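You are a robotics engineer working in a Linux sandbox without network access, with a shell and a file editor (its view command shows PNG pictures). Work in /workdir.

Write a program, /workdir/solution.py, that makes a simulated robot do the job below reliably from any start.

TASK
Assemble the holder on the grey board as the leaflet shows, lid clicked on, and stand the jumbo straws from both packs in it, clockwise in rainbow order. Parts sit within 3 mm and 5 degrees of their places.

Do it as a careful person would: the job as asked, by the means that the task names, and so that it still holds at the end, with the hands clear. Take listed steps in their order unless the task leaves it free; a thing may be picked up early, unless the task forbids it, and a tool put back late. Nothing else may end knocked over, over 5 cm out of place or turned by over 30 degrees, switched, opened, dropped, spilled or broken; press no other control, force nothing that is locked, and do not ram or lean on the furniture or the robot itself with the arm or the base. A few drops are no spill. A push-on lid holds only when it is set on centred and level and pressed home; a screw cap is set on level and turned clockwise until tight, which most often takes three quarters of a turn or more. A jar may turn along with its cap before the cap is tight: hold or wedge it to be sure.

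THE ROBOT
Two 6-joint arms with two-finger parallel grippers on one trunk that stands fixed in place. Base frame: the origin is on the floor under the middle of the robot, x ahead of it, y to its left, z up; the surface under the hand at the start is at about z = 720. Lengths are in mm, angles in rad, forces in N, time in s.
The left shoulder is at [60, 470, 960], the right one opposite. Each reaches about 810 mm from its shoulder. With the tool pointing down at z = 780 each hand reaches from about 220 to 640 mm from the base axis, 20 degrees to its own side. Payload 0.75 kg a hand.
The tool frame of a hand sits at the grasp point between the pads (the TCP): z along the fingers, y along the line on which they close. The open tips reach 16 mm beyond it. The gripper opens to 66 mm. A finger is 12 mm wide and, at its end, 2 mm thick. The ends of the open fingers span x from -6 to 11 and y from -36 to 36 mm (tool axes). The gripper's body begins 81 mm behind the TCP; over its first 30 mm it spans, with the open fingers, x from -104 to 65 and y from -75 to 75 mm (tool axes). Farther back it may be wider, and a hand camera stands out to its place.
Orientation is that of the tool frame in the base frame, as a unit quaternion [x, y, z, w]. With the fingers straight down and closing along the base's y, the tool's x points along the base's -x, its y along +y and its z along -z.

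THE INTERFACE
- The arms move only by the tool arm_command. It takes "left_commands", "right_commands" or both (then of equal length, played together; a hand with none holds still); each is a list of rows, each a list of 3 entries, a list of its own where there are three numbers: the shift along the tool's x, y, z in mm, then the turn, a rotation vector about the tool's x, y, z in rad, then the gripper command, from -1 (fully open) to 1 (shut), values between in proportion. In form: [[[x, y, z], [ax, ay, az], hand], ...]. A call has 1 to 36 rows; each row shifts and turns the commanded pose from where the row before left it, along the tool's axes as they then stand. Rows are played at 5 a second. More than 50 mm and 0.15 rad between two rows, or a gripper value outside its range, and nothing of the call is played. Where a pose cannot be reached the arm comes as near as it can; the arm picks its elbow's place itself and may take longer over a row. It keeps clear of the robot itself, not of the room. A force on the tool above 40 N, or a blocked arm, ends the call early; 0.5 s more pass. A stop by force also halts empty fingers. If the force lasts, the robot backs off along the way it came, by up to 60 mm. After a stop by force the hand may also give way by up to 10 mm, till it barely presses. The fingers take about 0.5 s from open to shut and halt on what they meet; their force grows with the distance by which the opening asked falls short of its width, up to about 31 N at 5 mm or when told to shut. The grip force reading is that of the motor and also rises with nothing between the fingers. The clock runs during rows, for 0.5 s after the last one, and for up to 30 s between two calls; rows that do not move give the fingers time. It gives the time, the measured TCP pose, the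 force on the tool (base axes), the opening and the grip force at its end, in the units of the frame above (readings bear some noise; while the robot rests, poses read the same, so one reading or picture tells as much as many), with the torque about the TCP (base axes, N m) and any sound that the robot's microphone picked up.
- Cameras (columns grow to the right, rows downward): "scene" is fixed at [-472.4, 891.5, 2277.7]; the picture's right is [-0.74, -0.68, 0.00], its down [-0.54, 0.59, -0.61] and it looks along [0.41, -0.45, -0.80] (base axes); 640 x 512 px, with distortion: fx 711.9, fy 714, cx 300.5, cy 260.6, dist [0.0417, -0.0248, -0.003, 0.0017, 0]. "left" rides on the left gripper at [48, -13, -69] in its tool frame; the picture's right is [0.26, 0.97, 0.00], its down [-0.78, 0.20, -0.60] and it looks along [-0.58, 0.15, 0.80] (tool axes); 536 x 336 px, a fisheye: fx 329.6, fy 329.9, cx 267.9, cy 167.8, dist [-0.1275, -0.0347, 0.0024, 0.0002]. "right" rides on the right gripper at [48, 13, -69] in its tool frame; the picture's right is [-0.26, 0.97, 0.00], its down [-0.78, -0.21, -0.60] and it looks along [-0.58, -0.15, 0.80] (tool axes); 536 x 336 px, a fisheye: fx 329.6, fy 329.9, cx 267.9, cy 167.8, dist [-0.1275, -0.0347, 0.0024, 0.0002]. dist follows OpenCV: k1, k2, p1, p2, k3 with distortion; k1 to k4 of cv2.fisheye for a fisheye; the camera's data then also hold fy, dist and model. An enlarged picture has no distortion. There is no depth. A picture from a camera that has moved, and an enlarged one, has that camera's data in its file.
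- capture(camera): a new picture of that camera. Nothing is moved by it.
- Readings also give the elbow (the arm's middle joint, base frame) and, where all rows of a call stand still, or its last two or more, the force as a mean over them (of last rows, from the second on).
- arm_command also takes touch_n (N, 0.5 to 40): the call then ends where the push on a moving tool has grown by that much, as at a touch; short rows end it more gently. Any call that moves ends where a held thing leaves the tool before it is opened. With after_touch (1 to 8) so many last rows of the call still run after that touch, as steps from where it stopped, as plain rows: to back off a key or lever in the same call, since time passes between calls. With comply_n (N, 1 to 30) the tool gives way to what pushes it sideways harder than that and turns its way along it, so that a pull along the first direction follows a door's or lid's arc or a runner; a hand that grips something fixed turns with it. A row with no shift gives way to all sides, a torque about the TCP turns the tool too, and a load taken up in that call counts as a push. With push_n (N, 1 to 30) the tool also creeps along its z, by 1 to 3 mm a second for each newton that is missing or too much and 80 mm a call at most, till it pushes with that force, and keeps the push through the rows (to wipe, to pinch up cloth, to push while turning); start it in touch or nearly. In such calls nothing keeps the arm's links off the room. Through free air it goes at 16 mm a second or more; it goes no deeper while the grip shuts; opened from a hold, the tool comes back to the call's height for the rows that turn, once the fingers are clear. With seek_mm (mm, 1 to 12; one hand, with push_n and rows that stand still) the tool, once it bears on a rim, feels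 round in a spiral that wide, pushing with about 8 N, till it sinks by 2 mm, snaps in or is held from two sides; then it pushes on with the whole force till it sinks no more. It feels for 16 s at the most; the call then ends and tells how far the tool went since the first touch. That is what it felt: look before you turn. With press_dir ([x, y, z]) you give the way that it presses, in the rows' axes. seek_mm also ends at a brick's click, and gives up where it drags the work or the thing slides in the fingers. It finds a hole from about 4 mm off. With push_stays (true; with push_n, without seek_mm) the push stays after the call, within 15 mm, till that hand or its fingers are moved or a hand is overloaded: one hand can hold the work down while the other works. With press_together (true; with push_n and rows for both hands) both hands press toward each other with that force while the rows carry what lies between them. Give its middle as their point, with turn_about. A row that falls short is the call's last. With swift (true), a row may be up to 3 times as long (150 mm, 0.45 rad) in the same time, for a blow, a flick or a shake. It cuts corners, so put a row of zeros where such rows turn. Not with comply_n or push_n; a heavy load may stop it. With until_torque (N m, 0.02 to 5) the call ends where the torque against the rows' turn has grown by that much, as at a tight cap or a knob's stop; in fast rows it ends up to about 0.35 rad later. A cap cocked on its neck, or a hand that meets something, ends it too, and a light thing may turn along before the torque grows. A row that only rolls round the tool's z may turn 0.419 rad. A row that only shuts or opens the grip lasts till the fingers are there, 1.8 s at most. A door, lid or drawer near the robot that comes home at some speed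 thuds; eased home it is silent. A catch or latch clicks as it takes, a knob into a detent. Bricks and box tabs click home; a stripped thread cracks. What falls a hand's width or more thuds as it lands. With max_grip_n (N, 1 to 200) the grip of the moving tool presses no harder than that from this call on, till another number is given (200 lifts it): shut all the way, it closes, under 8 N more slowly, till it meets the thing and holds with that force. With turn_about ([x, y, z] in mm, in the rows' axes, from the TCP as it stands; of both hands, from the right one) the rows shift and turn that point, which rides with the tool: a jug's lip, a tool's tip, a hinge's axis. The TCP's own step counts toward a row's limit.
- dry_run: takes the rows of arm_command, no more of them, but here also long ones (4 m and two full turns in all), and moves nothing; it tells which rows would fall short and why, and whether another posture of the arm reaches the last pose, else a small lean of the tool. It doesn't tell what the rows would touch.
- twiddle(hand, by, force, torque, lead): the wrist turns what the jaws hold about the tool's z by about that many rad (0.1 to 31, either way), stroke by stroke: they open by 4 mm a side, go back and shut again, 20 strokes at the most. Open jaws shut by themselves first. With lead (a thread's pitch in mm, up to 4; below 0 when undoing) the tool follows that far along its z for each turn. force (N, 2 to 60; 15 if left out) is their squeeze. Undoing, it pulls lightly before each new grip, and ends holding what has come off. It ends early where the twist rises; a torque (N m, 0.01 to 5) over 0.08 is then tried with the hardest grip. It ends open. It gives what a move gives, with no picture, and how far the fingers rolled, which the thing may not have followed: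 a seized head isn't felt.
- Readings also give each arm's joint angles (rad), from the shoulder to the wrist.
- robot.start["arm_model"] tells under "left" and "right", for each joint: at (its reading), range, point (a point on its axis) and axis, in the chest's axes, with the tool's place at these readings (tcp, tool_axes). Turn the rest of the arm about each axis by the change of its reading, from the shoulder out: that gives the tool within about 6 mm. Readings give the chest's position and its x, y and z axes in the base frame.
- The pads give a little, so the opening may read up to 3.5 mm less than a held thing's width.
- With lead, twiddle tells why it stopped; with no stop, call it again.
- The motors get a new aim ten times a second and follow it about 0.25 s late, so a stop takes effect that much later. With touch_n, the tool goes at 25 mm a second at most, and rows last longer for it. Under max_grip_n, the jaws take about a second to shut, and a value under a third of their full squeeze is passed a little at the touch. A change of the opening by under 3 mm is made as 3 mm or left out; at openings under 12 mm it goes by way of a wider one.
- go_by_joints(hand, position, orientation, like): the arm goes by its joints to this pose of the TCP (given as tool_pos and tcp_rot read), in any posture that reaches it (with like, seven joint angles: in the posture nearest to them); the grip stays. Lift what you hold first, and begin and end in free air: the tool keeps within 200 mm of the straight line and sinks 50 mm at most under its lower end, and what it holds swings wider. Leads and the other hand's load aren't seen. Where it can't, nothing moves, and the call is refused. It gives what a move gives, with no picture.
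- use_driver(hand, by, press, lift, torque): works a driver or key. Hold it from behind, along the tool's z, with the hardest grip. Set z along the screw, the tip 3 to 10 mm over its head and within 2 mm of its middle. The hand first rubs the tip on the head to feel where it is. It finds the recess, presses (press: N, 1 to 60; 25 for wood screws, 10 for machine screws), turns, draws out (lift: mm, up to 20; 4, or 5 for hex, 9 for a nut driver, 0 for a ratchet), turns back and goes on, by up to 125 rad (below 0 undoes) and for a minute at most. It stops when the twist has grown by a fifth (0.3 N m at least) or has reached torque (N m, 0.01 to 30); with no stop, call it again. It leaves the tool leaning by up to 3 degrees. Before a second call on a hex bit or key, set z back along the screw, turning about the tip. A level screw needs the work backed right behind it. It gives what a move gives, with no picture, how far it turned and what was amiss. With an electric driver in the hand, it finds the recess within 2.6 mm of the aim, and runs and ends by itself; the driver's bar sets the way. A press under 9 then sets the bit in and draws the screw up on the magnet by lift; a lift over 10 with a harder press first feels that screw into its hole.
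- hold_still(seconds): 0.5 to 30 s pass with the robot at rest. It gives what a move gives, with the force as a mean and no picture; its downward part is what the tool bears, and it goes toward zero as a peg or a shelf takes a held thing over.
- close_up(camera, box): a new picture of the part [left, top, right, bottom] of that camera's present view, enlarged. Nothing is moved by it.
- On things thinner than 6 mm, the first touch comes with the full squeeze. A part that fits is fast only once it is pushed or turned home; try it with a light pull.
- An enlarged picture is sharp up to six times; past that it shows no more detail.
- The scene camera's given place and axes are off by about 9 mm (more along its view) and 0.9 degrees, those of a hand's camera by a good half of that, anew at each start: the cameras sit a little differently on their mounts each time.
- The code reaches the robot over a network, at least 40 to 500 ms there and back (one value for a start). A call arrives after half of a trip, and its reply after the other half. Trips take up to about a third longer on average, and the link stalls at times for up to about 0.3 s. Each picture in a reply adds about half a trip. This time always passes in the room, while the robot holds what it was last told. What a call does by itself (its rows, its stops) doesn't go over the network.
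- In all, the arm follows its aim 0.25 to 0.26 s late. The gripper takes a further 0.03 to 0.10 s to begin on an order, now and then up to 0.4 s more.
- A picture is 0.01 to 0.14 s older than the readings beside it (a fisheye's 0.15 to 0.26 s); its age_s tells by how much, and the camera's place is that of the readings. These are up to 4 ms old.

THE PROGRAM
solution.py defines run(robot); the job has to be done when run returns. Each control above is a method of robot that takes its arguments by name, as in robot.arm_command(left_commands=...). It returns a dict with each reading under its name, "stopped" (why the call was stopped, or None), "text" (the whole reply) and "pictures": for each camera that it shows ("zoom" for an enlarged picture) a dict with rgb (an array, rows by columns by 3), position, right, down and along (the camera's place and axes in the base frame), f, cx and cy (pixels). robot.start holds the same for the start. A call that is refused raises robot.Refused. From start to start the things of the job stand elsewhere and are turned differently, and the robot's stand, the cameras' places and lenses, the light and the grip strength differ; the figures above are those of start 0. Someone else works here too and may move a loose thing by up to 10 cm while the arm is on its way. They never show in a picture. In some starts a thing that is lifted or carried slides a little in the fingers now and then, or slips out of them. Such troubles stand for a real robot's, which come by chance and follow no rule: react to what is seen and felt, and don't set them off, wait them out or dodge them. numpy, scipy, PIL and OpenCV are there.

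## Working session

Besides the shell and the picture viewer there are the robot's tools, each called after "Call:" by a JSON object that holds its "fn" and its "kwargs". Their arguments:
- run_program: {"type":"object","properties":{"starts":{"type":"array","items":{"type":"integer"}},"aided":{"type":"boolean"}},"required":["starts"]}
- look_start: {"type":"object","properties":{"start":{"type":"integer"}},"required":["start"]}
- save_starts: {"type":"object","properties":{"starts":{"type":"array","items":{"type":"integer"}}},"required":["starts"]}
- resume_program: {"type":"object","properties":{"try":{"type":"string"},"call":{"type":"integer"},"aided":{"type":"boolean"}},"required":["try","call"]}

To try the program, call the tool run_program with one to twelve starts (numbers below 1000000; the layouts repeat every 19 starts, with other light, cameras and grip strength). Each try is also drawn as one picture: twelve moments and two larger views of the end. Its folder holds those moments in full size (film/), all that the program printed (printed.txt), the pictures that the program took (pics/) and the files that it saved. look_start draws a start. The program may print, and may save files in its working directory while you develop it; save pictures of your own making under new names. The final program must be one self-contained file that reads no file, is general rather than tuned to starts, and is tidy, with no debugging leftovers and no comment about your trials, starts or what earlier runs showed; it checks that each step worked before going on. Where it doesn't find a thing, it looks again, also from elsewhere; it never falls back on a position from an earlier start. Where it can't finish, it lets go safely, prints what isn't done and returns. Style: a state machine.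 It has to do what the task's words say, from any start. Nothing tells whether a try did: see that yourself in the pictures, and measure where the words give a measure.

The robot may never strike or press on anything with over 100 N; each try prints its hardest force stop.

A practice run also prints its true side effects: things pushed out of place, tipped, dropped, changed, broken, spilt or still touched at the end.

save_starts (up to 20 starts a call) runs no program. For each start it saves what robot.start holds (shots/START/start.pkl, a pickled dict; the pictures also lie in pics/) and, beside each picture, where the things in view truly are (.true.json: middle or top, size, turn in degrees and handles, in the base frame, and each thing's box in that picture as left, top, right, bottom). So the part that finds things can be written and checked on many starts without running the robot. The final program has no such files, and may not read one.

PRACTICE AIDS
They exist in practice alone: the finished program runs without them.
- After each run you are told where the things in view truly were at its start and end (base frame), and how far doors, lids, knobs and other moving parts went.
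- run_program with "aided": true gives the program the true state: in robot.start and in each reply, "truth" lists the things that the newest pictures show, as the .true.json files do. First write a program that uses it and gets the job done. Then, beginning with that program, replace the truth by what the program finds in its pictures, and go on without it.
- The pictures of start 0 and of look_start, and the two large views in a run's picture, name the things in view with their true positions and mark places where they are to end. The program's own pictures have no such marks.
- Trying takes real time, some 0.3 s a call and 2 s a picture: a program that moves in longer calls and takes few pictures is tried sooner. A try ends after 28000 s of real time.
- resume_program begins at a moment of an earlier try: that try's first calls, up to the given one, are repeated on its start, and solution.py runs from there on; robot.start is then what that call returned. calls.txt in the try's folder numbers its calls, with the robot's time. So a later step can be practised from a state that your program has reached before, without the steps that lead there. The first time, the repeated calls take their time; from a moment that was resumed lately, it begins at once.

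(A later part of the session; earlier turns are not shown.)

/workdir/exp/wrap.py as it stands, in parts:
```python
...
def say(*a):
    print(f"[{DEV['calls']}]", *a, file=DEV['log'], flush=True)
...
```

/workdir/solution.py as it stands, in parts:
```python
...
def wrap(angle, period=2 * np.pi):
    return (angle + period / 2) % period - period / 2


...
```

```bash
cd /workdir && cat src/e_plan.py
```

```text
# ------------------------------------------------- keeping clear and looking

JOINT_COST = np.array([1.0, 1.0, 1.0, 0.5, 0.5, 0.4])


def joint_line(a, b, step=0.05):
    count = 1 + int(np.linalg.norm((b - a) * JOINT_COST) / step)
    return np.linspace(a, b, count + 1)[1:]


class Room:
    """The arms and all that they must keep clear of."""

    def __init__(self, arms, things):
        self.arms, self.things, self.chance = arms, things, np.random.default_rng(0)
        self.margin = 45.0    # less once the arms are calibrated
        self.variety = 0.0    # how much chance counts in a choice, so that a new attempt differs
        self.robot = [block(pose(), (-400, -640, 0), (170, 640, 835)),
                      block(pose(), (-200, -130, 0), (90, 130, 2000))]
        self.robot += [drum(upright(*arm.shoulder), 75, -200, -30) for arm in arms]
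        self.keep_above(990.0)

    def keep_above(self, height):
        """Take the table to be this high: things that are not found yet may stand on it."""
        self.table = block(pose(), (0, -2000, 0), (2000, 2000, height))

    def pick(self, costs):
        """The index of the cheapest of some grips or postures."""
        return np.argmin(costs + 0.15 * self.variety * self.chance.random(np.shape(costs)))

    def solids(self, ignore=()):
        """What stands in the room, but for the things to ignore ("table" may be one of them)."""
        away = [*ignore, *(arm.held for arm in self.arms)]
        return self.robot + [self.table] * ("table" not in away) + [
            solid for thing in self.things if thing.T is not None and thing not in away
            for solid in thing.solids()]

    def gap(self, points, ignore=()):
        return np.min([solid.distance(points) for solid in self.solids(ignore)], axis=0)

    @staticmethod
    def gap_to(arm, points, loaded=True):
        middles, radii = arm.balls(arm.q, loaded=loaded)
        return (cdist(points.reshape(-1, 3), middles) - radii).min(1).reshape(points.shape[:-1])

    def clearance(self, arm, q, ignore=(), **shape):
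        """The arm's least distance from anything at joint readings q; -inf where q is NaN."""
        valid = np.isfinite(q).all(-1)
        clearance = np.full(valid.shape, -np.inf)
        if valid.any():
            middles, radii = arm.balls(q[valid], **shape)
            gap = self.gap(middles, ignore)
            if arm.other not in ignore:
                gap = np.minimum(gap, self.gap_to(arm.other, middles) - 20)
            clearance[valid] = (gap - radii).min(-1)
        return clearance

    def route(self, arm, goal):
        """Joint readings at which a short free way to the goal bends, and the goal."""
        ends = np.array([arm.q, goal])
        room_at_ends = self.clearance(arm, ends)

        def free(a, b):
            q = joint_line(a, b, 0.03)
            near = room_at_ends - 3 + 60 * cdist(q * JOINT_COST, ends * JOINT_COST)
            return (self.clearance(arm, q) > np.minimum(near.min(1), self.margin)).all()

        if free(arm.q, goal):
            return [goal]
        raised = [arm.joints_for(shifted(T, rise * UP - back * T[:3, 2]))
                  for T in arm.tool(ends) for rise, back in ((60, 0), (130, 0), (0, 80), (100, 100))]
        for scatter in (0.25, 0.4, 0.6):
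            between = arm.q + self.chance.random((250, 1)) * (goal - arm.q)
            nodes = np.r_[raised, arm.joints_for(arm.tool(
                between + scatter * self.chance.normal(size=between.shape)))]
            nodes = np.r_[ends, nodes[self.clearance(arm, nodes) > self.margin][:60]]
            lengths, passed = cdist(nodes * JOINT_COST, nodes * JOINT_COST) + 0.2, {}
            for _ in range(150):
                before, way = dijkstra(lengths, indices=1, return_predecessors=True)[1], [0]
                while before[way[-1]] >= 0:
                    way.append(before[way[-1]])
                if len(way) == 1:
                    break
                for i, j in zip(way, way[1:]):
                    if not passed.setdefault((i, j), (i, j) in passed or free(nodes[i], nodes[j])):
                        lengths[i, j] = lengths[j, i] = 0
                        break
                else:
                    return nodes[way[1:]]
        raise Setback(f"the {arm.side} arm finds no free way")

    def go(self, arm, goal):
        if not np.isfinite(goal).all():
            raise Setback(f"a pose is out of the {arm.side} arm's reach")
        for q in self.route(arm, goal):
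            arm.follow(joint_line(arm.q, q))

    def park(self, arm):
        goal = arm.joints_for(pose(tool_axes(0.0, 0.0), [330, 400 * arm.sign, 1080]))
        if np.abs(goal - arm.q).max() > 0.1:
            self.go(arm, goal)

    def back_off(self, arm):
        """Raise a hand that is among the things until it is clear of them, as far as it can reach."""
        if self.clearance(arm, arm.q) < self.margin:
            T = arm.tool()
            q = arm.joints_for(np.array([shifted(T, rise * UP) for rise in range(10, 170, 10)]))
            q = q[np.isfinite(np.cumsum(q.sum(1)))]
            clear = (self.clearance(arm, q) > 3) & (np.arange(len(q)) >= 4)
            if len(q):
                arm.follow(q[:clear.argmax() + 1] if clear.any() else q)

    def watch(self, arm, points, distances, slopes, ignore=(), avoid=(), prefer=None):
        """Bring the hand's camera to where it sees the points best.

        slopes: degrees by which it may look down. avoid: camera poses whose direction it should
        not repeat. prefer: a further cost of the joint readings and camera poses."""
        heading, slope, roll, distance = grid(np.arange(24) * np.pi / 12, np.radians(slopes),
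                                              np.arange(12) * np.pi / 6, distances)
        axes = spin(2, heading) @ spin(1, np.pi / 2 + slope) @ spin(2, roll)
        cams = pose(axes, (points.min(0) + points.max(0)) / 2 - distance[:, None] * axes[..., 2])
        q = arm.joints_for(cams @ invert(arm.eye()))
        keep = (arm.strain(q) < 0.65) & (self.clearance(arm, q) > self.margin + 8)
        if not keep.any():
            raise Setback(f"the {arm.side} arm finds no place to look from")
        q, cams = q[keep], cams[keep]
        X = apply(invert(cams), points)
        seen = (np.abs(X[..., :2]) < 0.48 * X[..., 2:]).all(-1) & ~arm.behind_fingers(X)
        eyes, which = np.unique(cams[:, :3, 3].round(), axis=0, return_inverse=True)
        rays = (eyes[:, None] - points)[:, :, None]
        steps = np.minimum(np.r_[8:100:7, 110:260:25, 270:550:40], np.linalg.norm(rays, axis=-1))
        sights = points[:, None] + steps[..., None] * unit(rays)
        gap = np.minimum(self.gap(sights, (*ignore, "table")), self.gap_to(arm.other, sights, False))
        seen &= (gap.min(-1) > 0)[which]
        cost = 8 * (1 - seen.mean(1)) + 0.5 * np.linalg.norm((q - arm.q) * JOINT_COST, axis=1)
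        for cam in avoid:
            cost += 8 * np.clip((cams[:, :3, 2] @ cam[:3, 2] - 0.55) / 0.45, 0, 1)
        cost += self.variety * self.chance.random(len(eyes))[which]
        self.go(arm, q[np.argmin(cost + (prefer(q, cams) if prefer else 0))])


# ------------------------------------------------------------- calibration

class Calibration:
    """The arms' reading errors and the places of resting things, fitted to all sightings."""

    def __init__(self, arms):
        self.arms, self.sightings = arms, []

    def add(self, thing, view, fit):
        """Take in a sighting; its doubt is that of the picture and of the play in the arm."""
        seen = invert(view.cam) @ fit.T
        play = np.array([untwist(invert(seen) @ twist(x) @ seen)
                         for x in np.diag([0.002] * 3 + [0.4] * 3)])
        doubt = np.linalg.inv(fit.weight / 4 + 1e-4 * np.eye(6)) + play.T @ play
        self.sightings.append([view.arm, thing, view.q, seen, np.linalg.cholesky(np.linalg.inv(doubt)).T])
        if thing.T is None:
            thing.T = thing.at_rest(fit.T)
        if self.solve()[-1] > 3:
            # The thing has been moved: the earlier sightings belong to its earlier place.
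            earlier = copy.copy(thing)
            for sighting in self.sightings[:-1]:
                sighting[1] = earlier if sighting[1] is thing else sighting[1]
            thing.T = thing.at_rest(fit.T)
            self.solve()

    def solve(self):
        """Update arms and things. Gives each sighting's misfit, in standard deviations."""
        things = list(dict.fromkeys(sighting[1] for sighting in self.sightings))
        side = np.array([self.arms.index(sighting[0]) for sighting in self.sightings])
        which = np.array([things.index(sighting[1]) for sighting in self.sightings])
        q, seen, whiten = (np.array([sighting[k] for sighting in self.sightings]) for k in (2, 3, 4))
        heights, count = np.array([thing.height for thing in things]), 2 * len(ERROR_SPREAD)

        def unpack(x):
            px, py, yaw = x[count:].reshape(-1, 3).T
            return x[:count].reshape(2, -1) * ERROR_SPREAD, upright(px, py, heights, yaw)

        def misfits(x):
            errors, places = unpack(x)
            cams = np.zeros_like(seen)
            for k, arm in enumerate(self.arms):
                cams[side == k] = arm.tool(q[side == k], errors[k]) @ arm.eye(errors[k])
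            return (whiten @ untwist(invert(cams @ seen) @ places[which])[..., None])[..., 0]

        def residuals(x):
            misfit = misfits(x)
            softened = misfit / (1 + (misfit ** 2).mean(1, keepdims=True) / 4) ** 0.25
            return np.r_[softened.ravel(), x[:count], 1e-2 * (x[count:] - start[count:])]

        start = np.r_[np.ravel([arm.errors / ERROR_SPREAD for arm in self.arms]),
                      np.ravel([[*thing.T[:2, 3], heading_of(thing.T[:3, 0])] for thing in things])]
        x = least_squares(residuals, start, x_scale="jac", max_nfev=25).x
        errors, places = unpack(x)
        for arm, error in zip(self.arms, errors):
            arm.errors = error
        for thing, T in zip(things, places):
            thing.T = T
        return np.sqrt((misfits(x) ** 2).mean(1))
```

```bash
cd /workdir && sed -n 1,360p src/f_job.py
```

```text
# ----------------------------------------------------------------- the job

# How far a pose may be from its guess: turns about and shifts along the thing's own axes.
UNCALIBRATED = (0.05, 0.05, 0.2, 40, 40, 25)
LOOSE = (0.08, 0.08, 0.08, 8, 8, 8)
FALLEN = (0.001, 0.08, 0.08, 8, 8, 8)
HELD = (0.004, 0.01, 0.001, 1, 1, 0.3)

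PINCH = np.array([0.0, 0.0, 7.0])    # where the pads hold a thing, in the tool frame
SWINGS = pose(spin(1, np.radians(np.arange(-15, 15.1, 1.0))), PINCH) @ pose(p=-PINCH)    # of a thing so held
STAND_OFF = pose(p=[20, 0, -60])    # from a grip to where the hand's camera shows what is to be gripped
STRAW_OPENING = 22.0
MOST_SETBACKS = 8    # for each part


def pinching(R, point):
    return pose(R, point - R @ PINCH)


def effort(strain):
    """The cost of working near the joints' limits."""
    return np.where(strain < 0.92, np.maximum(strain, 0) ** 2 + 12 * np.maximum(strain - 0.65, 0), np.inf)


# Ways to grip a lying straw, in its frame: tilted toward its tip and rolled round it.
TILTS, ROLLS = grid(np.radians([20, 15, 10, 25, 30, 0]), np.radians([0, 14, -14]))
STRAW_GRIPS = pinching(Pack.slot(0)[:3, :3].T @ spin(0, ROLLS) @ tool_axes(0.0, TILTS), [3, 0, Straw.handle])
STRAW_GRIP_COST = np.abs(TILTS - np.radians(21)) * 2.5 + np.abs(ROLLS) * 2.5


class Job:
    """The state machine: each state does one step, checks it and gives the next state."""

    def __init__(self, robot):
        self.robot = robot
        self.left, self.right = self.arms = [Arm(robot, "left"), Arm(robot, "right")]
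        self.left.other, self.right.other = self.right, self.left
        self.cup, self.insert, self.lid, self.leaflet = Cup(), Insert(), Lid(), Leaflet()
        self.packs = [Pack("left pack"), Pack("right pack")]
        self.room = Room(self.arms, [self.cup, self.insert, self.lid, self.leaflet, *self.packs])
        self.calibration = Calibration(self.arms)
        self.to_do = [self.insert, self.lid] + [Straw(c, pack) for c in RAINBOW for pack in self.packs]
        self.part = self.arm = None    # what is being put in place, and by which arm
        self.goal = self.taken_from = self.front = None
        self.setbacks = self.slides = 0

    def run(self, state=None):
        state = state or self.survey
        while state:
            self.room.variety = min(self.setbacks, 3) * 2.0
            try:
                state = state()
            except (Setback, self.robot.Refused) as setback:
                print(f"Setback: {setback}")
                self.setbacks += 1
                state = self.recover if self.setbacks < MOST_SETBACKS + 3 else None
        print("Not done: " + ", ".join(part.name for part in self.to_do) if self.to_do else "Done.")

    # ---- looking

    def cover(self, thing):
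        """Cylinders that may hide a thing or pass for it: other straws, and what the hands hold."""
        cylinders = [] if thing is self.lid else self.lid.standing()
        if isinstance(thing, FallenStraw):
            cylinders += [straw for pack in self.packs for straw in pack.lying()]
        return cylinders + [(arm.tool() @ arm.hold @ T, radius, length) for arm in self.arms
                            if arm.held not in (None, thing) for T, radius, length in arm.held.bulk]

    def search(self, arm, thing, guess, spread):
        """Look for a resting thing from afar: round the guess first, then farther out."""
        for offset in [(0, 0), *ring(160, 6)]:
            around = shifted(guess, [*offset, 0])
            marks = apply(around, thing.marks)
            area = np.concatenate([marks + [*step, 0] for step in ring(90, 4)])
            try:
                self.room.watch(arm, area, (420, 480, 540), thing.slopes, [thing])
            except Setback:
                continue
            view = arm.look(area, 60)
            fit = thing.spot(view, around, 170, spread, self.cover(thing))
            if fit:
                return view, fit
        raise Setback(f"the {thing.name} is not to be seen")

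    def sight(self, arm, thing, reach, spread, details=(), **wishes):
        """Look at a resting thing from close by; search for it if it is not where it was.

        details: further points of the thing that the picture should show."""
        guess = thing.at_rest(thing.T)
        for _ in range(3):
            marks = apply(guess, [*thing.marks, *details])
            self.room.watch(arm, marks, thing.distances, thing.slopes, [thing], **wishes)
            view, cover = arm.look(marks, 1.5 * reach), self.cover(thing)
            fit = thing.spot(view, guess, reach, spread, cover) or thing.track(view, [guess], reach, spread, cover)
            if fit:
                return view, fit
            thing.T = guess = thing.at_rest(self.search(arm, thing, guess, spread)[1].T)
            wishes["avoid"] = [view.cam]
        raise Setback(f"the {thing.name} is not seen clearly")

    def locate(self, arm, thing, near=None, details=()):
        """Measure where a resting thing is, if possible from a posture like the joint readings near."""
        prefer = None if near is None else lambda q, cams: np.nan_to_num(
            np.linalg.norm((q - near) * JOINT_COST, axis=1))
        view, fit = self.sight(arm, thing, 15, thing.resting, details, prefer=prefer)
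        thing.T = thing.at_rest(fit.T)
        return view

    def measure(self, arm, thing, spread):
        """The pose of a thing that may not lie level, from two sides."""
        views, fits = [], []
        for _ in range(2):
            view, fit = self.sight(arm, thing, 15, spread, avoid=[view.cam for view in views])
            thing.T, views, fits = fit.T, views + [view], fits + [fit]
        return fuse(views, fits, thing.edges, thing.T, spread, self.cover(thing)).T

    def practise(self, arm, thing, distances=None):
        """Add a sighting to the calibration, from a posture unlike the earlier ones."""
        earlier = np.array([s[2] for s in self.calibration.sightings if s[0] is arm])
        scale = np.array([1.0, 1.5, 1.5, 1.0, 1.0, 0.6])
        seen = copy.copy(thing)
        seen.distances = distances or thing.distances
        view, fit = self.sight(arm, seen, 25, UNCALIBRATED, prefer=lambda q, cams: -2 * np.minimum(
            cdist(q * scale, earlier * scale).min(1), 1.3))
        self.calibration.add(thing, view, fit)

    def view_of(self, target, points, renew=False):
        """A picture by the free hand, whose pose is set right by the target in it; None if that is not seen."""
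        view = self.arm.other.look(points, 20)
        fit = target.track(view, [target.T], 8, target.resting, self.cover(target))
        if fit and renew:
            target.T = target.at_rest(fit.T)
        if fit:
            view.cam = target.T @ invert(fit.T) @ view.cam
            return view

    @staticmethod
    def lying_straw(view, straw, guess, drawn=8, turns=(0.0,)):
        """The pose of a lying straw, which may be up to drawn mm short of the guess and turned about its tip."""
        model = straw_model(straw.colour, 0, 100)
        ends = lambda eye: model(eye)[:1] * 4 + model(eye)[1:]
        turn, along = grid(turns, np.arange(8, -drawn - 1, -4))
        starts = guess @ pose(spin(0, turn), straw.tip) @ pose(p=np.outer(along, UP) - straw.tip)
        start = sweep(view, ends, starts, 7.5, 1.5, 2.0)[0]
        fit = Fit([view], model, start, (0.05, 0.002, 0.001, 0.3, 4, 4), reach=4.0)
        if fit.share < 0.6 or fit.count < 20:
            raise Setback(f"the {straw.name} is not seen where it lay")
        return fit.T

    def stayed(self, straw):
        """Whether the free hand sees that the pack has not followed the straw that was drawn."""
        watcher, pack, tried, fit = self.arm.other, copy.copy(straw.pack), [], None
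        pack.slots = {k: colour for k, colour in pack.slots.items() if k != straw.slot}
        marks = apply(pack.T, np.r_[pack.marks, pack.stripe, [pack.stripe.mean(0)] * 4])
        while not fit and len(tried) < 3:
            self.room.watch(watcher, marks, (420, 520, 620), (35, 48, 62), [straw.pack], avoid=tried)
            view = watcher.look(marks, 35)
            tried.append(view.cam)
            fit = pack.spot(view, pack.T @ pose(p=[-45, 0, 0]), 70, pack.resting, self.cover(pack))
        self.room.park(watcher)
        say("  stayed", len(tried), fit and untwist(invert(pack.T) @ fit.T) * [57.3, 57.3, 57.3, 1, 1, 1])
        return fit and apply(invert(pack.T) @ fit.T, apply(Pack.slot(straw.slot), straw.tip))[0] > STRAW_LENGTH - 18

    # ---- planning

    def next_hole(self):
        """The holes are filled clockwise, from the one that is nearest to the leaflet."""
        turn = heading_of(self.leaflet.T[:3, 0]) - heading_of(self.lid.T[:3, 0])
        first = next(iter(self.lid.straws), round(turn / self.lid.period))
        return (first - len(self.lid.straws)) % 12

    def stops(self, arm):
        """Where the part's tip is looked at, where it is about to go in, and how far in it has to go."""
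        part = self.part
        if isinstance(part, Straw):
            hole = self.lid.hole(self.next_hole())
            return hole + [32 * unit(hole - self.lid.T[:3, 3]) + 35 * UP, 7 * UP, (part.handle - 86) * UP]
        rim = self.cup.T[:3, 3] + part.foot * UP
        depth = Cup.depth - 16 if part is self.insert else Cup.height + Lid.foot - Lid.seated
        return rim + [35 * UP + 45 * level(heading_of(arm.shoulder - rim)), 8 * UP, -depth * UP]

    def ways_in(self, arm, holds, slack=0.0):
        """The part's poses at its stops for each turn about its axis, and their cost for each hold."""
        part, stops = self.part, self.stops(arm)
        if isinstance(part, Straw):
            # Beside its hole a straw leans, so that the arm need not reach so far.
            leans = exp_rot(np.outer([0.1, 0, 0], unit(np.cross(stops[0] - stops[1], UP))))
            turns, axes = np.zeros(36), leans[:, None] @ spin(2, np.arange(36) * np.pi / 18) @ spin(0, np.pi)
        else:
            turns = np.arange(-3, 4) * np.pi / 6
            axes = spin(2, part.yaw + turns)
        poses = pose(axes, stops[:, None] - axes @ part.tip)
        q = arm.joints_for(poses[:, None] @ invert(holds)[:, None])
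        clearance = self.room.clearance(arm, q, [arm.other, part], loaded=False, opening=part.width + 10).min(0)
        cost = 0.5 * np.abs(q[..., 4] - 1.0).max(0) + np.maximum(25 - clearance, 0) / 50 + 0.5 * np.abs(turns)
        return poses, np.where(clearance > 2 - 30 * slack, cost + effort(arm.strain(q).max(0) - slack), np.inf)

    def plan_part_grip(self):
        """The arm, and the tool's pose in the part's frame, with which it is best taken to the cup."""
        part = self.part
        heading, tilt = grid(np.arange(12) * np.pi / 6, np.radians(np.arange(0, 46, 5)))
        grips, costs = pinching(tool_axes(heading, tilt), part.handle * UP), []
        for arm in self.arms:
            q = arm.joints_for(np.array([part.T @ grips, part.T @ grips @ STAND_OFF, shifted(part.T, 50 * UP) @ grips]))
            clearance = self.room.clearance(arm, q, [part, "table", arm.other], opening=part.width + 24).min(0)
            cost = 2 * tilt + 0.1 * np.abs(q[0, :, 5]) + np.maximum(25 - clearance, 0) / 50
            cost = np.where(clearance > 3, cost + effort(arm.strain(q).max(0)), np.inf)
            if np.isfinite(cost).any():
                cost[np.isfinite(cost)] += self.ways_in(arm, invert(grips[np.isfinite(cost)]))[1].min(1)
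            costs.append(cost - 0.1 * (arm is self.arm))
        side, best = np.unravel_index(self.room.pick(np.array(costs)), np.shape(costs))
        if np.isinf(costs[side][best]):
            raise Setback(f"neither arm can take the {part.name} to the cup")
        return self.arms[side], grips[best]

    def straw_grip_costs(self, arm, stations):
        """What speaks against each grip on a straw that is looked at in the first pose and held in the others."""
        ignore = ["table", arm.other] + [self.part.pack] * (self.part.slot is not None)
        q = arm.joints_for(np.r_[[stations[0] @ STRAW_GRIPS @ STAND_OFF], stations[1:, None] @ STRAW_GRIPS])
        clearance = self.room.clearance(arm, q, ignore, opening=STRAW_OPENING).min(0)
        clearance = np.minimum(clearance, self.room.gap(stations[:, :3, 3], ignore).min() - STRAW_RADIUS)
        cost = STRAW_GRIP_COST + np.maximum(19 - clearance, 0) ** 2 / 45 + effort(arm.strain(q).max(0))
        return np.where(clearance > 5, cost, np.inf)

    def draw_costs(self, T, way=Pack.pull):
        """What speaks against each grip for drawing a straw that lies at T by so many mm."""
        _, _, half, _, out = Pack.draw(T, way)
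        return self.straw_grip_costs(self.arm, np.array([T, T, half, out, shifted(out, 50 * UP)]))

    def carry_costs(self, arm):
        """How much worse than the best each grip is for standing the straw in its hole."""
        costs = self.ways_in(arm, invert(STRAW_GRIPS))[1].min(1)
        return costs - np.nan_to_num(costs.min())

    def better_place(self, here):
        """Where to slide the pack so that the straw, and if possible the others, can be drawn clear.

        here: the cost of drawing it where it lies. Gives None if that is good enough, or the best.
        The last straw is drawn near to where the pack was found, since the pack stays there."""
        pack, carrying, best, least = self.part.pack, self.carry_costs(self.arm), None, np.inf
        others = [k for k in pack.slots if k != self.part.slot]

        def untidiness(T):
            return max(pack.astray(T) - 0.76, 0) * (3 if others else 30)

        here += untidiness(pack.T)
        for T, way in pack.places(self.front + 65) if here > 2.8 + self.slides else ():
            cost = way / 25 + untidiness(T)
            if cost < least:
                own = (self.draw_costs(T @ Pack.slot(self.part.slot)) + carrying).min()
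                cost += 1.5 * own if own + untidiness(T) < here - 1 else np.inf
            if cost < least:
                cost += sum(min(self.draw_costs(T @ Pack.slot(k)).min(), 3) for k in others) / 2
            if cost < least:
                best, least = T, cost
        return best

    def lowest(self, point):
        """The lowest place of the held part's tip, from this point up, at which the hand can let go."""
        arm, places = self.arm, point + np.outer(np.arange(0, 60, 2), UP)
        axes = (arm.tool() @ arm.hold)[:3, :3]
        q = arm.joints_for(pose(axes, places - axes @ self.part.tip) @ invert(arm.hold))
        free = self.room.clearance(arm, q, [arm.other], loaded=False, opening=self.part.width + 10) > 3.5
        return places[np.argmax(free) if free.any() else -1]

    # ---- handling

    def close_on(self, part, grip, opening, along=0.0, slack=0.0):
        """See from just above that a part is still there, come down on it and shut the fingers.

        along: how far along the part's axis the fingers go on between looking and gripping.
        slack: how much farther off they may stop, as when their tips meet what the part lies on."""
        arm = self.arm
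        self.room.go(arm, arm.joints_for(part.T @ grip @ STAND_OFF))
        if isinstance(part, Straw):
            seen = self.lying_straw(arm.look(apply(part.T, np.outer([-15, 100], UP)), 25), part, part.T)
        else:
            fit = part.track(arm.look(apply(part.T, part.marks)), [part.T], 6, part.resting, self.cover(part))
            seen = fit and fit.T
        if seen is None or np.linalg.norm((seen - part.T)[:3, 3]) > 10:
            raise Setback(f"the {part.name} is no longer where it was")
        part.T = pose(part.T[:3, :3], seen[:3, 3])
        T = part.T @ shifted(grip, along * UP)
        arm.set_jaws(opening, rows=1)
        if along:
            arm.line(shifted(T, -50 * T[:3, 2]))
        for back in (22, 6):
            arm.line(shifted(T, -back * T[:3, 2]))
            arm.settle(apply(T, [0, 0, -back]), within=1.5, tries=2)
        arm.line(T, 3.0)
        if not any(arm.settle(T[:3, 3], within=mm + slack, tries=tries) for mm, tries in ((1, 3), (2, 4))):
            raise Setback(f"the fingers do not get to the {part.name}")
        before = arm.q
        arm.set_jaws(0, rows=1, max_grip_n=part.squeeze)
        if not arm.grips(part):
            raise Setback(f"the fingers have missed the {part.name}")
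        hold = invert(arm.tool((before + arm.q) / 2)) @ part.T    # the arm creeps while the fingers shut
        arm.held, arm.hold = part, shifted(hold, apply(hold, (part.handle + along) * UP) * [0, -1, 0])

    def lift(self, rise=50.0):
        self.taken_from = shifted(self.arm.tool(), np.outer([rise, 0], UP))
        self.arm.line(self.taken_from[0])
        return self.carry

    def check_hold(self):
        if not self.arm.grips(self.arm.held):
            raise Setback(f"the {self.arm.held.name} has slipped from the fingers")

    def steer(self, goal, pace, within=1.0, tries=0, axis=None):
        """Bring the held part's tip to a goal, with its axis upright or as given."""
        arm, tip = self.arm, self.part.tip
        T = arm.tool() @ arm.hold
        axes = exp_rot(np.cross(T[:3, 2], UP * np.sign(T[2, 2]) if axis is None else axis)) @ T[:3, :3]
        arm.line(pose(axes, goal - axes @ tip) @ invert(arm.hold), pace)
        arm.settle(goal, apply(arm.hold, tip), within, tries)
        self.check_hold()

    def pull(self, stops):
        for T in stops:
            self.arm.follow(self.arm.joints_for(blend(self.arm.tool(), T, 6.0, 0.02)))
            self.arm.settle(T[:3, 3], within=(2.5, 2.5, 1.3), tries=2)
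        self.check_hold()

    def let_go(self, opening, away):
        """Open the fingers a little, take them away by this shift, and open them fully."""
        arm = self.arm
        arm.held = None
        arm.set_jaws(opening)
        arm.line(shifted(arm.tool(), away))
        arm.set_jaws(FULL_OPENING, rows=1)

    # ---- states: getting to know the table and the arms

    def survey(self):
        """Find the holder's parts and the leaflet from high up."""
        for arm in self.arms:
            arm.take_up_aim()
            T = arm.tool()
            arm.line(shifted(T, 60 * UP + 60 * level(heading_of(arm.shoulder - T[:3, 3]))), 20)
        self.room.park(self.right)
        x, y = 400.0, 270.0
        for arm, thing in ((self.left, self.lid), (self.left, self.cup), (self.right, self.insert)):
            if arm is self.right:
                self.room.park(self.left)
            view, fit = self.search(arm, thing, upright(x, y - 135, thing.height, -np.pi / 2), UNCALIBRATED)
            self.calibration.add(thing, view, fit)
            x, y = thing.T[:2, 3]
        for arm, things in ((self.right, (self.cup, self.insert)), (self.left, (self.lid, self.cup))):
            for thing in things * 2:
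                self.practise(arm, thing, (340, 400, 460))
            if arm is self.right:
                self.room.park(arm)
        guess = upright(*self.cup.T[:2, 3] + [110, 0], TABLE)
        self.leaflet.T = self.leaflet.at_rest(self.search(self.left, self.leaflet, guess, UNCALIBRATED)[1].T)
        self.front = self.cup.T[0, 3] - 100    # the table reaches at least this far toward the robot
        self.room.keep_above(TABLE + 45)
        self.room.margin = 35.0
        return self.calibrate
```

```bash
cd /workdir && sed -n 361,720p src/f_job.py
```

```text
    def calibrate(self):
        """Look at the parts and packs from many postures, to learn each arm's reading errors."""
        for arm, pack, part in zip(self.arms, self.packs, (self.lid, self.insert)):
            self.room.park(arm.other)
            for thing in (part, part, part, self.cup, part, part):
                self.practise(arm, thing)
            guess = upright(*self.cup.T[:2, 3] + [20, 260 * arm.sign], pack.height, arm.sign * np.pi / 2)
            self.calibration.add(pack, *self.search(arm, pack, guess, UNCALIBRATED))
            for _ in range(2):
                self.practise(arm, pack)
            pack.name_colours(self.locate(arm, pack), pack.T)
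            pack.home = pack.T
        self.locate(self.right, self.leaflet)
        if np.median(self.calibration.solve()) > 1.5:
            raise Setback("the sightings do not agree")
        self.room.keep_above(BOARD)
        self.room.margin = 20.0
        for part in (self.insert, self.lid):
            part.yaw = heading_of(part.T[:3, 0])
        return self.choose

    # ---- states: fetching a part

    def choose(self):
        """Go on with the next part, from wherever that is now."""
        if not self.to_do:
            return self.finish
        part = self.part = self.to_do[0]
        if self.arm and self.arm.held:
            return self.carry
        if part is self.insert:
            return self.check_insert if part.in_cup else self.pick_part
        if part is self.lid:
            return self.check_lid if part.on_cup else self.pick_part
        if part.slot is not None:
            self.arm = self.arms[self.packs.index(part.pack)]
            return self.grip_straw
        return self.pick_up_straw if part.hole is None else self.check_straw

    def tick_off(self):
        self.to_do.remove(self.part)
        self.setbacks = self.slides = 0
        return self.choose

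    def pick_part(self):
        """Take the insert or the lid from where it stands, or from the cup if it sits badly there."""
        part = self.part
        again = part.in_cup if part is self.insert else part.on_cup
        for look in (not again, False):
            self.arm, grip = self.plan_part_grip()
            self.room.park(self.arm.other)
            if look:
                self.locate(self.arm, self.cup)
                self.locate(self.arm, part, self.arm.joints_for(part.T @ grip))
        self.close_on(part, grip, part.width + 24)
        self.setbacks += again
        part.in_cup = part.on_cup = False
        return self.lift(Cup.height + 20 + part.foot - part.T[2, 3]) if again else self.lift()

    def grip_straw(self):
        """Find the straw in its pack and grip its free end, if there is room to draw it."""
        arm, straw, pack = self.arm, self.part, self.part.pack
        self.room.park(arm.other)
        slot, before = Pack.slot(straw.slot), pack.T
        view = self.locate(arm, pack, arm.joints_for(pack.T @ slot @ STRAW_GRIPS[0]),
                           apply(slot, np.outer([-8, 20, 45, 70], UP)))
        if np.linalg.norm(apply(pack.T, pack.middle) - apply(before, pack.middle)) > 20:
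            pack.home = pack.T @ invert(before) @ pack.home    # someone else has moved it
        straw.T = self.lying_straw(view, straw, pack.T @ slot, 90, np.linspace(-0.2, 0.2, 5))
        costs = self.draw_costs(straw.T, pack.way_out(straw)) + self.carry_costs(arm)
        self.goal = self.better_place(costs.min()) if self.slides < 4 else None
        if self.goal is not None:
            return self.slide_pack
        if np.isinf(costs.min()):
            raise Setback(f"no grip will do to draw the {straw.name} and stand it up")
        self.close_on(straw, STRAW_GRIPS[self.room.pick(costs)], STRAW_OPENING)
        return self.draw_straw

    def draw_straw(self):
        """Draw the straw out of the sleeve. If the pack comes along, it is pushed back."""
        arm, straw, pack = self.arm, self.part, self.part.pack
        way = pack.way_out(straw)
        askew = wrap(heading_of(pack.T[:3, 0]) - heading_of(straw.T[:3, 2]))
        if 0.04 < abs(askew) < 0.15:
            # Its tip is up on a tooth of the inner comb: turn it back before it is lowered.
            straw.T = straw.T @ Pack.about_comb(spin(0, askew), way)
            self.pull([straw.T @ invert(arm.hold)])
            arm.hold = arm.hold @ Pack.about_comb(spin(1, 0.04), way)
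        stops = Pack.draw(straw.T, way) @ invert(arm.hold)
        self.pull(stops)
        if not self.stayed(straw):
            self.pull(stops[-2::-1])
            raise Setback(f"the {straw.name} sticks in it")
        del pack.slots[straw.slot]
        return self.lift()

    def pick_up_straw(self):
        """Find a straw that has fallen, and take it up with the fingertips of either hand, not far from an end."""
        straw, fallen = self.part, FallenStraw(self.part)
        self.room.park(self.arm.other)
        ends = self.measure(self.arm, fallen, FALLEN) @ fallen.ends
        straw.T, straw.handle = ends[0], Straw.handle
        ways, costs = [], []
        for arm in self.arms:
            carrying = self.carry_costs(arm) + 6 * np.abs(ROLLS)
            for T, along in itertools.product(ends, (0, 15, 30, 45)):
                stations = shifted(T @ pose(p=[2, 0, along]), np.outer([0, 0, 50], UP))
                ways += [(arm, T, along, pose(p=[2, 0, along]) @ grip) for grip in STRAW_GRIPS]
                costs += list(self.straw_grip_costs(arm, stations) + carrying + along / 20)
        if np.isinf(min(costs)):
            raise Setback(f"the fallen {straw.name} cannot be reached")
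        self.arm, straw.T, along, grip = ways[self.room.pick(costs)]
        straw.handle += along
        self.room.park(self.arm.other)
        self.close_on(straw, grip, STRAW_OPENING, slack=3.0)
        return self.lift()

    def slide_pack(self):
        """Slide the pack to its goal by the straw that is best to get at.

        Held between the combs, the straw stays in both notches. It has some play, so it turns a little farther."""
        arm, pack, middle = self.arm, self.part.pack, pose(p=Pack.middle)
        self.slides += 1
        along = Pack.comb + 28 - Straw.handle
        play = pose(spin(2, np.clip(heading_of((invert(pack.T) @ self.goal)[:3, 0]), -0.06, 0.06)))
        ends = np.array([pack.T @ middle, self.goal @ middle @ play])
        stations = np.r_[[pack.T], ends @ pose(p=[along, 0, 0] - Pack.middle)]
        costs = {k: self.straw_grip_costs(arm, stations @ Pack.slot(k)) + 0.05 * abs(k - 2.5) for k in pack.slots}
        slot = min(costs, key=lambda k: costs[k].min())
        if np.isinf(costs[slot].min()):
            raise Setback(f"the {pack.name} cannot be reached")
        handle = Straw(pack.slots[slot], pack)
        handle.T = pack.T @ Pack.slot(slot)
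        self.close_on(handle, STRAW_GRIPS[self.room.pick(costs[slot])], STRAW_OPENING, along)
        path = blend(*ends, 3, 0.02) @ invert(ends[0]) @ arm.tool()
        for leg in np.array_split(path, min(4, len(path))):
            arm.follow(arm.joints_for(leg))
            arm.settle(leg[-1][:3, 3], within=(2.0, 2.0, 1.0), tries=2)
        pack.T = self.goal
        self.let_go(STRAW_OPENING, 50 * unit(UP - 0.7 * arm.tool()[:3, 2]))
        return self.grip_straw

    # ---- states: putting it in place

    def carry(self):
        """Bring the part to where it is looked at, above the cup or beside its hole."""
        arm, part = self.arm, self.part
        self.check_hold()
        poses, costs = self.ways_in(arm, arm.hold[None], slack=0.1)
        if np.isinf(costs.min()):
            raise Setback(f"the {part.name} cannot be brought upright to its place")
        self.goal = poses[0, costs.argmin()]
        self.room.go(arm, arm.joints_for(self.goal @ invert(arm.hold)))
        self.check_hold()
        return self.align

    def align(self):
        """Let the free hand look from two sides or more at how the part lies in the fingers."""
        arm, part = self.arm, self.part
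        target = self.lid if isinstance(part, Straw) else self.cup
        points = np.r_[apply(arm.tool() @ arm.hold, part.marks), apply(target.T, target.marks),
                       self.stops(arm)[1] + np.outer([0, 10, 25], UP)]
        views, fits, tried = [], [], []
        for _ in range(5):
            self.room.watch(arm.other, points, (280, 340), part.held_slopes, avoid=tried)
            tried.append(arm.other.tool() @ arm.other.eye())
            view, before = self.view_of(target, points, not views), target.T
            self.check_hold()
            if not view and len(tried) > len(views) + 1:
                self.locate(arm.other, target)
                if np.linalg.norm((target.T - before)[:3, 3]) > 4:
                    raise Setback(f"the {target.name} is no longer where it was")
            fit = view and part.track(view, arm.tool() @ SWINGS @ arm.hold, 14, LOOSE, self.cover(part))
            if not fit:
                continue
            # Each view is kept in the tool frame, since the holding arm creeps between the pictures.
            view.cam, fit.T = invert(arm.tool()) @ view.cam, invert(arm.tool()) @ fit.T
            view.cover = [(invert(arm.tool()) @ T, radius, length) for T, radius, length in self.cover(part)]
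            views, fits = views + [view], fits + [fit]
            fit = len(fits) > 1 and part.accept(fuse(views, fits, part.edges, arm.hold, LOOSE, view.cover))
            if fit and fit.doubt(part.tip) < (0.35 if len(tried) < 3 else 0.6):
                arm.hold = fit.T
                return self.straighten
        raise Setback(f"the {part.name} is not seen clearly in the fingers")

    def straighten(self):
        """Bring the part to where it was meant to be; after a large turn it is looked at again."""
        arm, part = self.arm, self.part
        lean = np.arccos(min((arm.tool() @ arm.hold)[:3, 2] @ self.goal[:3, 2], 1))
        if lean > np.radians(8):
            return self.carry
        self.steer(apply(self.goal, part.tip), 5.0, axis=self.goal[:3, 2])
        return self.set_insert if part is self.insert else self.set_lid if part is self.lid else self.stand_straw

    def set_insert(self):
        """Lower the insert into the cup and let it go just above the bottom."""
        arm, insert = self.arm, self.insert
        over_rim, seat = self.stops(arm)[1], apply(self.cup.T, (insert.foot - Cup.depth) * UP)
        self.steer(over_rim, 8.0, (0.8, 0.8, 3.0), 4)
        for share in (0.2, 0.55, 0.85):
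            self.steer(over_rim + share * (self.lowest(seat) - over_rim), 6.0, (1.2, 1.2, 5.0), 2)
        self.steer(self.lowest(seat + 2.5 * UP), 3.0, (0.9, 0.9, 2.0), 3)
        insert.in_cup = True
        insert.T = insert.at_rest(arm.tool() @ arm.hold)
        self.let_go(insert.width + 10, 60 * UP)
        return self.check_insert

    def check_insert(self):
        """Look into the cup: the insert has to stand level in the middle of its bottom."""
        arm, insert, tried = self.arm, self.insert, []
        marks = np.r_[apply(insert.T, insert.marks * 0.8), apply(self.cup.T, self.cup.marks)]
        for arm in (arm, arm.other, arm):
            self.room.park(arm.other)
            self.room.watch(arm, marks, (260, 320), (72, 80, 88), [insert], avoid=tried)
            view = arm.look(marks)
            tried.append(view.cam)
            cup = self.cup.track(view, [self.cup.T], 8, Cup.resting)
            fit = cup and insert.track(view, [insert.T], 8, (0.03, 0.03, 0.1, 8, 8, 3))
            if fit:
                off = apply(invert(cup.T), fit.T[:3, 3]) - (insert.height - Cup.height) * UP
                say("  insert off", off, np.degrees(np.arccos(fit.T[2, 2])))
                self.cup.T, insert.T = self.cup.at_rest(cup.T), fit.T
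                if np.hypot(*off[:2]) < 2.8 and off[2] < 4 and fit.T[2, 2] > np.cos(np.radians(4)):
                    return self.tick_off()
                print("The insert is not seated: taking it up again.")
                return self.pick_part
        before = self.cup.T
        self.locate(arm, self.cup)
        insert.T = shifted(insert.T, (self.cup.T - before)[:3, 3])
        raise Setback("the insert is not seen in the cup")

    def set_lid(self):
        """Set the lid on the cup and press it down, harder and harder, until it clicks."""
        arm, lid = self.arm, self.lid
        _, over_rim, seat = self.stops(arm)
        self.steer(over_rim, 8.0, (0.8, 0.8, 3.0), 4)
        self.steer(over_rim - 4 * UP, 2.0, (0.6, 0.6, 2.0), 4)
        arm.heard, force = "", 0
        self.steer(seat, 2.0)
        lid.on_cup = True
        lid.T, arm.held = lid.at_rest(arm.tool() @ arm.hold), None
        while force < 34 and not lid.clicked:
            arm.press(3)
            force, lid.clicked = force + 3, bool(arm.heard)
            say("  press", force, (arm.tool() @ arm.hold)[:3, 3] - self.cup.T[:3, 3], np.array(DEV["reply"][arm.side + "_contact_force"]), arm.heard)
        arm.press(-force)
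        self.let_go(lid.width + 16, 50 * unit(UP - 0.7 * arm.tool()[:3, 2]))
        return self.check_lid

    def check_lid(self):
        """The lid has to have clicked, and to sit level at its full depth."""
        arm, lid = self.arm, self.lid
        lid.T = self.measure(arm, lid, LOOSE)
        lid.clicked |= "snap" in arm.heard
        say("  lid", lid.T[:3, 3] - self.cup.T[:3, 3], np.degrees(np.arccos(lid.T[2, 2])), lid.clicked)
        if not lid.clicked:
            print("The lid has not clicked: taking it up again.")
            return self.pick_part
        if abs(lid.T[2, 3] - lid.seated) > 3 or lid.T[2, 2] < np.cos(np.radians(2)):
            raise Setback("the lid is not seen to sit level on the cup")
        lid.T, self.cup.T, self.insert.T = lid.at_rest(lid.T), None, None
        return self.tick_off()

    def stand_straw(self):
        """Bring the tip over its hole, look once more, and let the straw down into the cup."""
        arm, straw, k = self.arm, self.part, self.next_hole()
        hole, marks = self.lid.hole(k), apply(self.lid.T, self.lid.marks)
        self.steer(hole + 8 * UP, 5.0, (1.0, 1.0, 2.5), 3)
        view = self.view_of(self.lid, np.r_[apply(arm.tool() @ arm.hold, straw.marks), marks])
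        guess = arm.tool() @ arm.hold
        fit = view and straw.accept(Fit([view], straw.edges, guess, HELD, self.cover(straw), 3.0))
        if not fit or np.hypot(*(apply(fit.T, straw.tip) - apply(guess, straw.tip))[:2]) > 2.5:
            raise Setback(f"the {straw.name} or the holder has shifted")
        arm.hold = invert(arm.tool()) @ fit.T
        # Short steps down keep the joints' friction on one side, so that the tip stays on its line.
        for height, tries in ((6.0, 1), (4.2, 2), (2.4, 5)):
            arm.settle(hole + height * UP, apply(arm.hold, straw.tip), (0.7, 0.7, 1.3), tries)
        self.steer(hole - 7 * UP, 2.0)
        miss = apply(arm.tool() @ arm.hold, straw.tip) - hole
        if miss[2] > -3 or np.abs(miss[:2]).max() > 3.5:
            raise Setback(f"the {straw.name} does not go into its hole")
        goal = self.lowest(hole + (STRAW_TOP + 20 - STRAW_LENGTH - hole[2]) * UP)
        for point in np.linspace(hole, goal, 3)[1:]:
            self.steer(point, 6.0, (2.0, 2.0, 4.0), 1)
        if not self.view_of(self.lid, marks):
            raise Setback("the holder is not seen under the straw")
        straw.hole, self.lid.straws[k] = k, straw.colour
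        self.let_go(STRAW_OPENING, 40 * unit(UP - 0.7 * arm.tool()[:3, 2]))
        return self.check_straw

    def stands(self, view, k):
        """Whether the view shows the top of a straw of the right colour where it belongs over hole k."""
        model = straw_model(self.lid.straws[k], 0, 45)
        foot = pose(spin(0, np.pi), self.lid.hole(k))
        leans = exp_rot(np.radians(np.stack(grid(*[np.arange(-4, 4.1, 1)] * 2, [0]), -1)))
        starts = foot @ pose(leans) @ upright(0, 0, Lid.seated - STRAW_TOP)
        T = sweep(view, model, starts, 1.2, 1.2, 1.5, across=True)[0]
        fit = Fit([view], model, T, (0.01, 0.01, 0.001, 1, 1, 1), self.lid.standing(k), 2.0)
        say("  stands", k, fit.share, fit.count, fit.T[:3, 3] - self.lid.hole(k))
        return fit.share > 0.6 and fit.count > 10

    def check_straw(self):
        """See that the straw stands in its hole."""
        watcher, k, tried = self.arm.other, self.part.hole, []
        points = np.r_[apply(self.lid.T, self.lid.marks), self.lid.hole(k) + np.outer([70, 90, 100, 108], UP)]
        for _ in range(3):
            view = self.view_of(self.lid, points)
            if view and self.stands(view, k):
                return self.tick_off()
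            tried.append(watcher.tool() @ watcher.eye())
            self.room.park(self.arm)
            self.room.watch(watcher, points, (280, 340), (33, 42, 55), avoid=tried)
        raise Setback(f"the {self.part.name} is not seen in its hole")

    # ---- states: setbacks and the end

    def recover(self):
        """Let go of what cannot be lifted and take the hands up into free air."""
        for arm in self.arms:
            part = arm.held
            if part and (not arm.grips(part) or isinstance(part, Straw) and part.slot is not None):
                T, arm.held = arm.tool() @ arm.hold, None
                part.T = T if isinstance(part, Straw) else part.at_rest(T)
            if not arm.held and arm.jaws > -1:
                arm.set_jaws(min(max(arm.opening + 10, STRAW_OPENING), FULL_OPENING))
            self.room.back_off(arm)
            if not arm.held:
                arm.set_jaws(FULL_OPENING, rows=1)
        if self.setbacks > MOST_SETBACKS:
            return self.give_up
        return self.choose if self.part else self.calibrate if self.leaflet.T is not None else self.survey

    def give_up(self):
        """Put what is held back where it was lifted."""
        arm = self.arm
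        if arm and arm.held:
            self.room.park(arm.other)
            self.room.go(arm, arm.joints_for(self.taken_from[0]))
            arm.line(self.taken_from[1], 4.0)
            self.let_go(self.part.width + 10, 50 * UP)
        return self.finish

    def finish(self):
        for arm in self.arms:
            self.room.park(arm)


def run(robot):
    Job(robot).run()
```

```bash
cd /workdir && cat > mk.sh <<'EOF'
#!/bin/bash
# mk.sh [dev]  : build solution.py
cd /workdir
if [ "$1" = dev ]; then cat src/[a-f]_*.py exp/wrap.py > solution.py
else cat src/[a-f]_*.py | grep -v '^ *say(' > solution.py; fi
[ -n "$2" ] && cat $2 >> solution.py
python -m py_compile solution.py && wc -l solution.py
EOF
./mk.sh; grep -n 'say(\|DEV' solution.py | head; awk 'length>120{print FILENAME": "FNR": "length}' solution.py; cat exp/wrap.py | head -120; cat fk.sh; ls; ls runs | tail -20
```

```text
1847 solution.py


# ======== development only ========
import pickle, time, os, traceback, functools
np.set_printoptions(precision=1, suppress=True, linewidth=200)
DEV = dict(n=0, last=None, t0=time.time(), calls=0, log=open('log.txt', 'w'), job=None, ims={})
def say(*a):
    print(f"[{DEV['calls']}]", *a, file=DEV['log'], flush=True)
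def pstr(T):
    return f"{T[:3,3]} r{np.degrees(log_rot(T[:3,:3]))}"
_vinit = View.__init__
def vinit(self, arm, picture):
    other = arm.other; _vinit(self, arm, picture); DEV['n'] += 1; self.n = DEV['n']; self.picture = picture
    self.im = np.clip(picture['rgb'][..., ::-1] * 1.3, 0, 255).astype('u1').copy()
    cs, _ = cv2.findContours((self.free > .5).astype('u1'), cv2.RETR_LIST, cv2.CHAIN_APPROX_NONE); cv2.drawContours(self.im, cs, -1, (0, 128, 255), 1)
    cv2.imwrite(f'o{self.n:03d}.jpg', self.im)
    self.meta = dict(side=arm.side, q=self.q, errors=arm.errors.copy(), opening=arm.opening, oq=other.q.copy(), oerr=other.errors.copy(), oopen=other.opening, f=self.f, centre=self.centre, call=DEV['calls'], cam=self.cam.copy())
    DEV['ims'][self.n] = self.meta
View.__init__ = vinit
def overlay(view, model, T, cyl=(), colour=(255, 0, 255), text=''):
    M = invert(view.cam) @ T
    for P, t, c in model(invert(M)[:3, 3]):
        if len(P):
            P = P[~hidden(apply(T, P), view.cam[:3, 3], cyl)]
            for u in view.pixels(apply(M, P)):
                if np.abs(u).max() < 5000: cv2.circle(view.im, tuple(int(round(x * 16)) for x in u), 12, colour, -1, cv2.LINE_AA, 4)
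    view.row = getattr(view, 'row', 0) + 16
    cv2.putText(view.im, f'{view.n} {text}', (4, view.row), 0, .5, (0, 255, 255), 1)
    cv2.imwrite(f'o{view.n:03d}.jpg', view.im)
_finit = Fit.__init__
def finit(self, views, model, guess, spread, cylinders=(), reach=4.0):
    _finit(self, views, model, guess, spread, cylinders, reach); DEV['last'] = self; self.args = views, model, guess, cylinders
    caller = traceback.extract_stack(limit=2)[0].name
    if caller not in ('spot', 'track'):
        say(f'  fit/{caller} v{[v.n for v in views]} share {self.share:.2f} n {self.count} off {untwist(invert(guess) @ self.T) * [57.3,57.3,57.3,1,1,1]}' + (f' doubt {self.doubt(DEV["job"].part.tip):.2f}' if caller == 'fuse' else ''))
        if len(views) == 1: overlay(views[0], model, self.T, cylinders, (255, 255, 0), f'{caller} {self.share:.2f}')
Fit.__init__ = finit
_spot = Thing.spot
def spot(self, view, guess, reach, spread, cylinders=()):
    DEV['last'] = None; f = _spot(self, view, guess, reach, spread, cylinders); l = DEV['last']
    view.meta.setdefault('spots', []).append((self.name, guess, reach, spread, cylinders))
    if l is None: say(f'  v{view.n} {view.arm.side} {self.name}: no sweep hit'); overlay(view, self.outline, guess, cylinders, (0, 0, 255), self.name + ' none')
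    else:
        say(f"  v{view.n} {view.arm.side} {self.name}: {'ok' if f else 'BAD'} share {l.share:.2f} n {l.count} at {l.T[:3,3]} off {untwist(invert(guess) @ l.T) * [57.3,57.3,57.3,1,1,1]}")
        overlay(view, self.edges, l.T, cylinders, (255, 0, 255) if f else (0, 0, 255), f'{self.name} {l.share:.2f}')
    return f
Thing.spot = spot
_track = Thing.track
def track(self, view, guesses, reach, spread, cylinders=()):
    t = time.time(); f = _track(self, view, guesses, reach, spread, cylinders); l = DEV['last']; guess = guesses[len(guesses) // 2]
    view.meta.setdefault('tracks', []).append((self.name, guesses, reach, spread, cylinders))
    say(f"  v{view.n} {view.arm.side} track {self.name[:14]}: {'ok' if f else 'BAD'} share {l.share:.2f} n {l.count} at {l.T[:3,3]} off {untwist(invert(guess) @ l.T) * [57.3,57.3,57.3,1,1,1]} {time.time() - t:.1f}s")
    overlay(view, self.edges, l.T, cylinders, (255, 0, 255) if f else (0, 0, 255), f'{self.name[:14]} {l.share:.2f}')
    return f
Thing.track = track
_solve = Calibration.solve
def solve(self):
    m = _solve(self); DEV['misfit'] = m
    if m[-1] > 2: say('  misfit', m)
    return m
Calibration.solve = solve
_sinit = Setback.__init__
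def sinit(self, *a):
    _sinit(self, *a); say('  SETBACK', *a)
Setback.__init__ = sinit
_settle = Arm.settle
def settle(self, target, point=(0, 0, 0), *a, **k):
    n = DEV['calls']; m0 = target - apply(self.tool(), point); r = _settle(self, target, point, *a, **k)
    say(f"  settle {r} in {DEV['calls'] - n}: {m0} -> {target - apply(self.tool(), point)}"); return r
Arm.settle = settle
_send = Arm.send
MOVES = []
def send(self, rows, **o):
    q0 = self.q.copy()
    try: _send(self, rows, **o)
    finally:
        r = DEV['reply']
        MOVES.append(dict(call=DEV['calls'], side=self.side, q0=q0, q=self.q.copy(), aim=self.aim.copy(), lean=self.lean.copy(), rows=len(rows), o=o, open=self.opening, held=self.held and self.held.name,
                          F=r[self.side + '_contact_force'], M=r[self.side + '_torque'], grip=r[self.side + '_finger_force'], T=self.tool()))
Arm.send = send
import io, zlib, base64
class Pk(pickle.Pickler):
    def persistent_id(s, o):
        if isinstance(o, Spy): return 'robot'
        if isinstance(o, type) and globals().get(o.__name__) is o and o.__module__ == __name__: return 'class ' + o.__name__
        if isinstance(o, np.ndarray) and o.dtype == np.uint8 and o.ndim == 3: return 'img %d %d' % o.shape[:2]
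class Upk(pickle.Unpickler):
    def persistent_load(s, i):
        return s.robot if i == 'robot' else globals()[i[6:]] if i.startswith('class') else np.zeros((*map(int, i.split()[1:]), 3), 'u1')
def dump(job, name):
    b = io.BytesIO(); Pk(b).dump((job, name, DEV['calls'])); open(f"state_{DEV['calls']:04d}_{name}.pkl", 'wb').write(zlib.compress(b.getvalue()))
def undump(data, robot):
    u = Upk(io.BytesIO(zlib.decompress(data))); u.robot = robot; return u.load()
RESUME = None
STATE_SKIP = {'x', 'run', 'stops', 'next_hole', 'check_hold', 'plan_part_grip', 'tick_off', 'lift'}
def wrap_state(name, fn):
    @functools.wraps(fn)
    def inner(self):
        say(f"== {name} {self.part.name if self.part else ''} t={time.time() - DEV['t0']:.0f}")
        if name != 'survey': dump(self, name)
        r = fn(self)
        if name == 'align': say('  hold', pstr(self.arm.hold), 'open', self.arm.opening)
        if name == 'calibrate':
            say('misfits', DEV['misfit']); [say(a.side, a.errors / ERROR_SPREAD) for a in self.arms]
            [say(t.name, pstr(t.T), getattr(t, 'slots', '')) for t in self.room.things]
        return r
    return inner
_init = Job.__init__
_first = list(vars(Job)).index('survey')
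for _n, _f in list(vars(Job).items())[_first:]:
    if hasattr(_f, '__code__') and _f.__code__.co_argcount == 1 and _n not in STATE_SKIP:
        setattr(Job, _n, wrap_state(_n, _f))
class Spy:
    def __init__(s, r): s.r, s.start, s.Refused = r, r.start, r.Refused
    def __reduce__(s): return (str, ('robot',))
    def __getattr__(s, name):
        f = getattr(s.r, name)
        def call(**k):
            r = DEV['reply'] = f(**k); DEV['calls'] += 1
            if r.get('stopped'): say('  STOP', name, r['stopped'])
#!/bin/bash
cd /workdir; export OMP_NUM_THREADS=1
python exp/fake.py 1 13 0 2 3 4 5 6 7 8 > /tmp/f1.txt 2>&1 &
python exp/fake.py 12 9 10 11 14 15 16 17 18 > /tmp/f2.txt 2>&1; wait; cat /tmp/f1.txt /tmp/f2.txt | grep -v "^Setback" | sed 's/\([a-z][LR]\)20\/0 /./g' | cut -c1-330 | paste - - | sed 's/calls.*rows//'
__pycache__
exp
fk.sh
lg.sh
mk.sh
mont.py
pics
plot.py
res.sh
runs
shots
solution.py
src
start0
v
031_start51
031_start54
032_start22
032_start26
032_start33
032_start34
032_start37
032_start42
032_start44
032_start48
033_start21
033_start22
033_start26
033_start33
033_start37
033_start42
033_start44
033_start48
033_start49
033_start51
```

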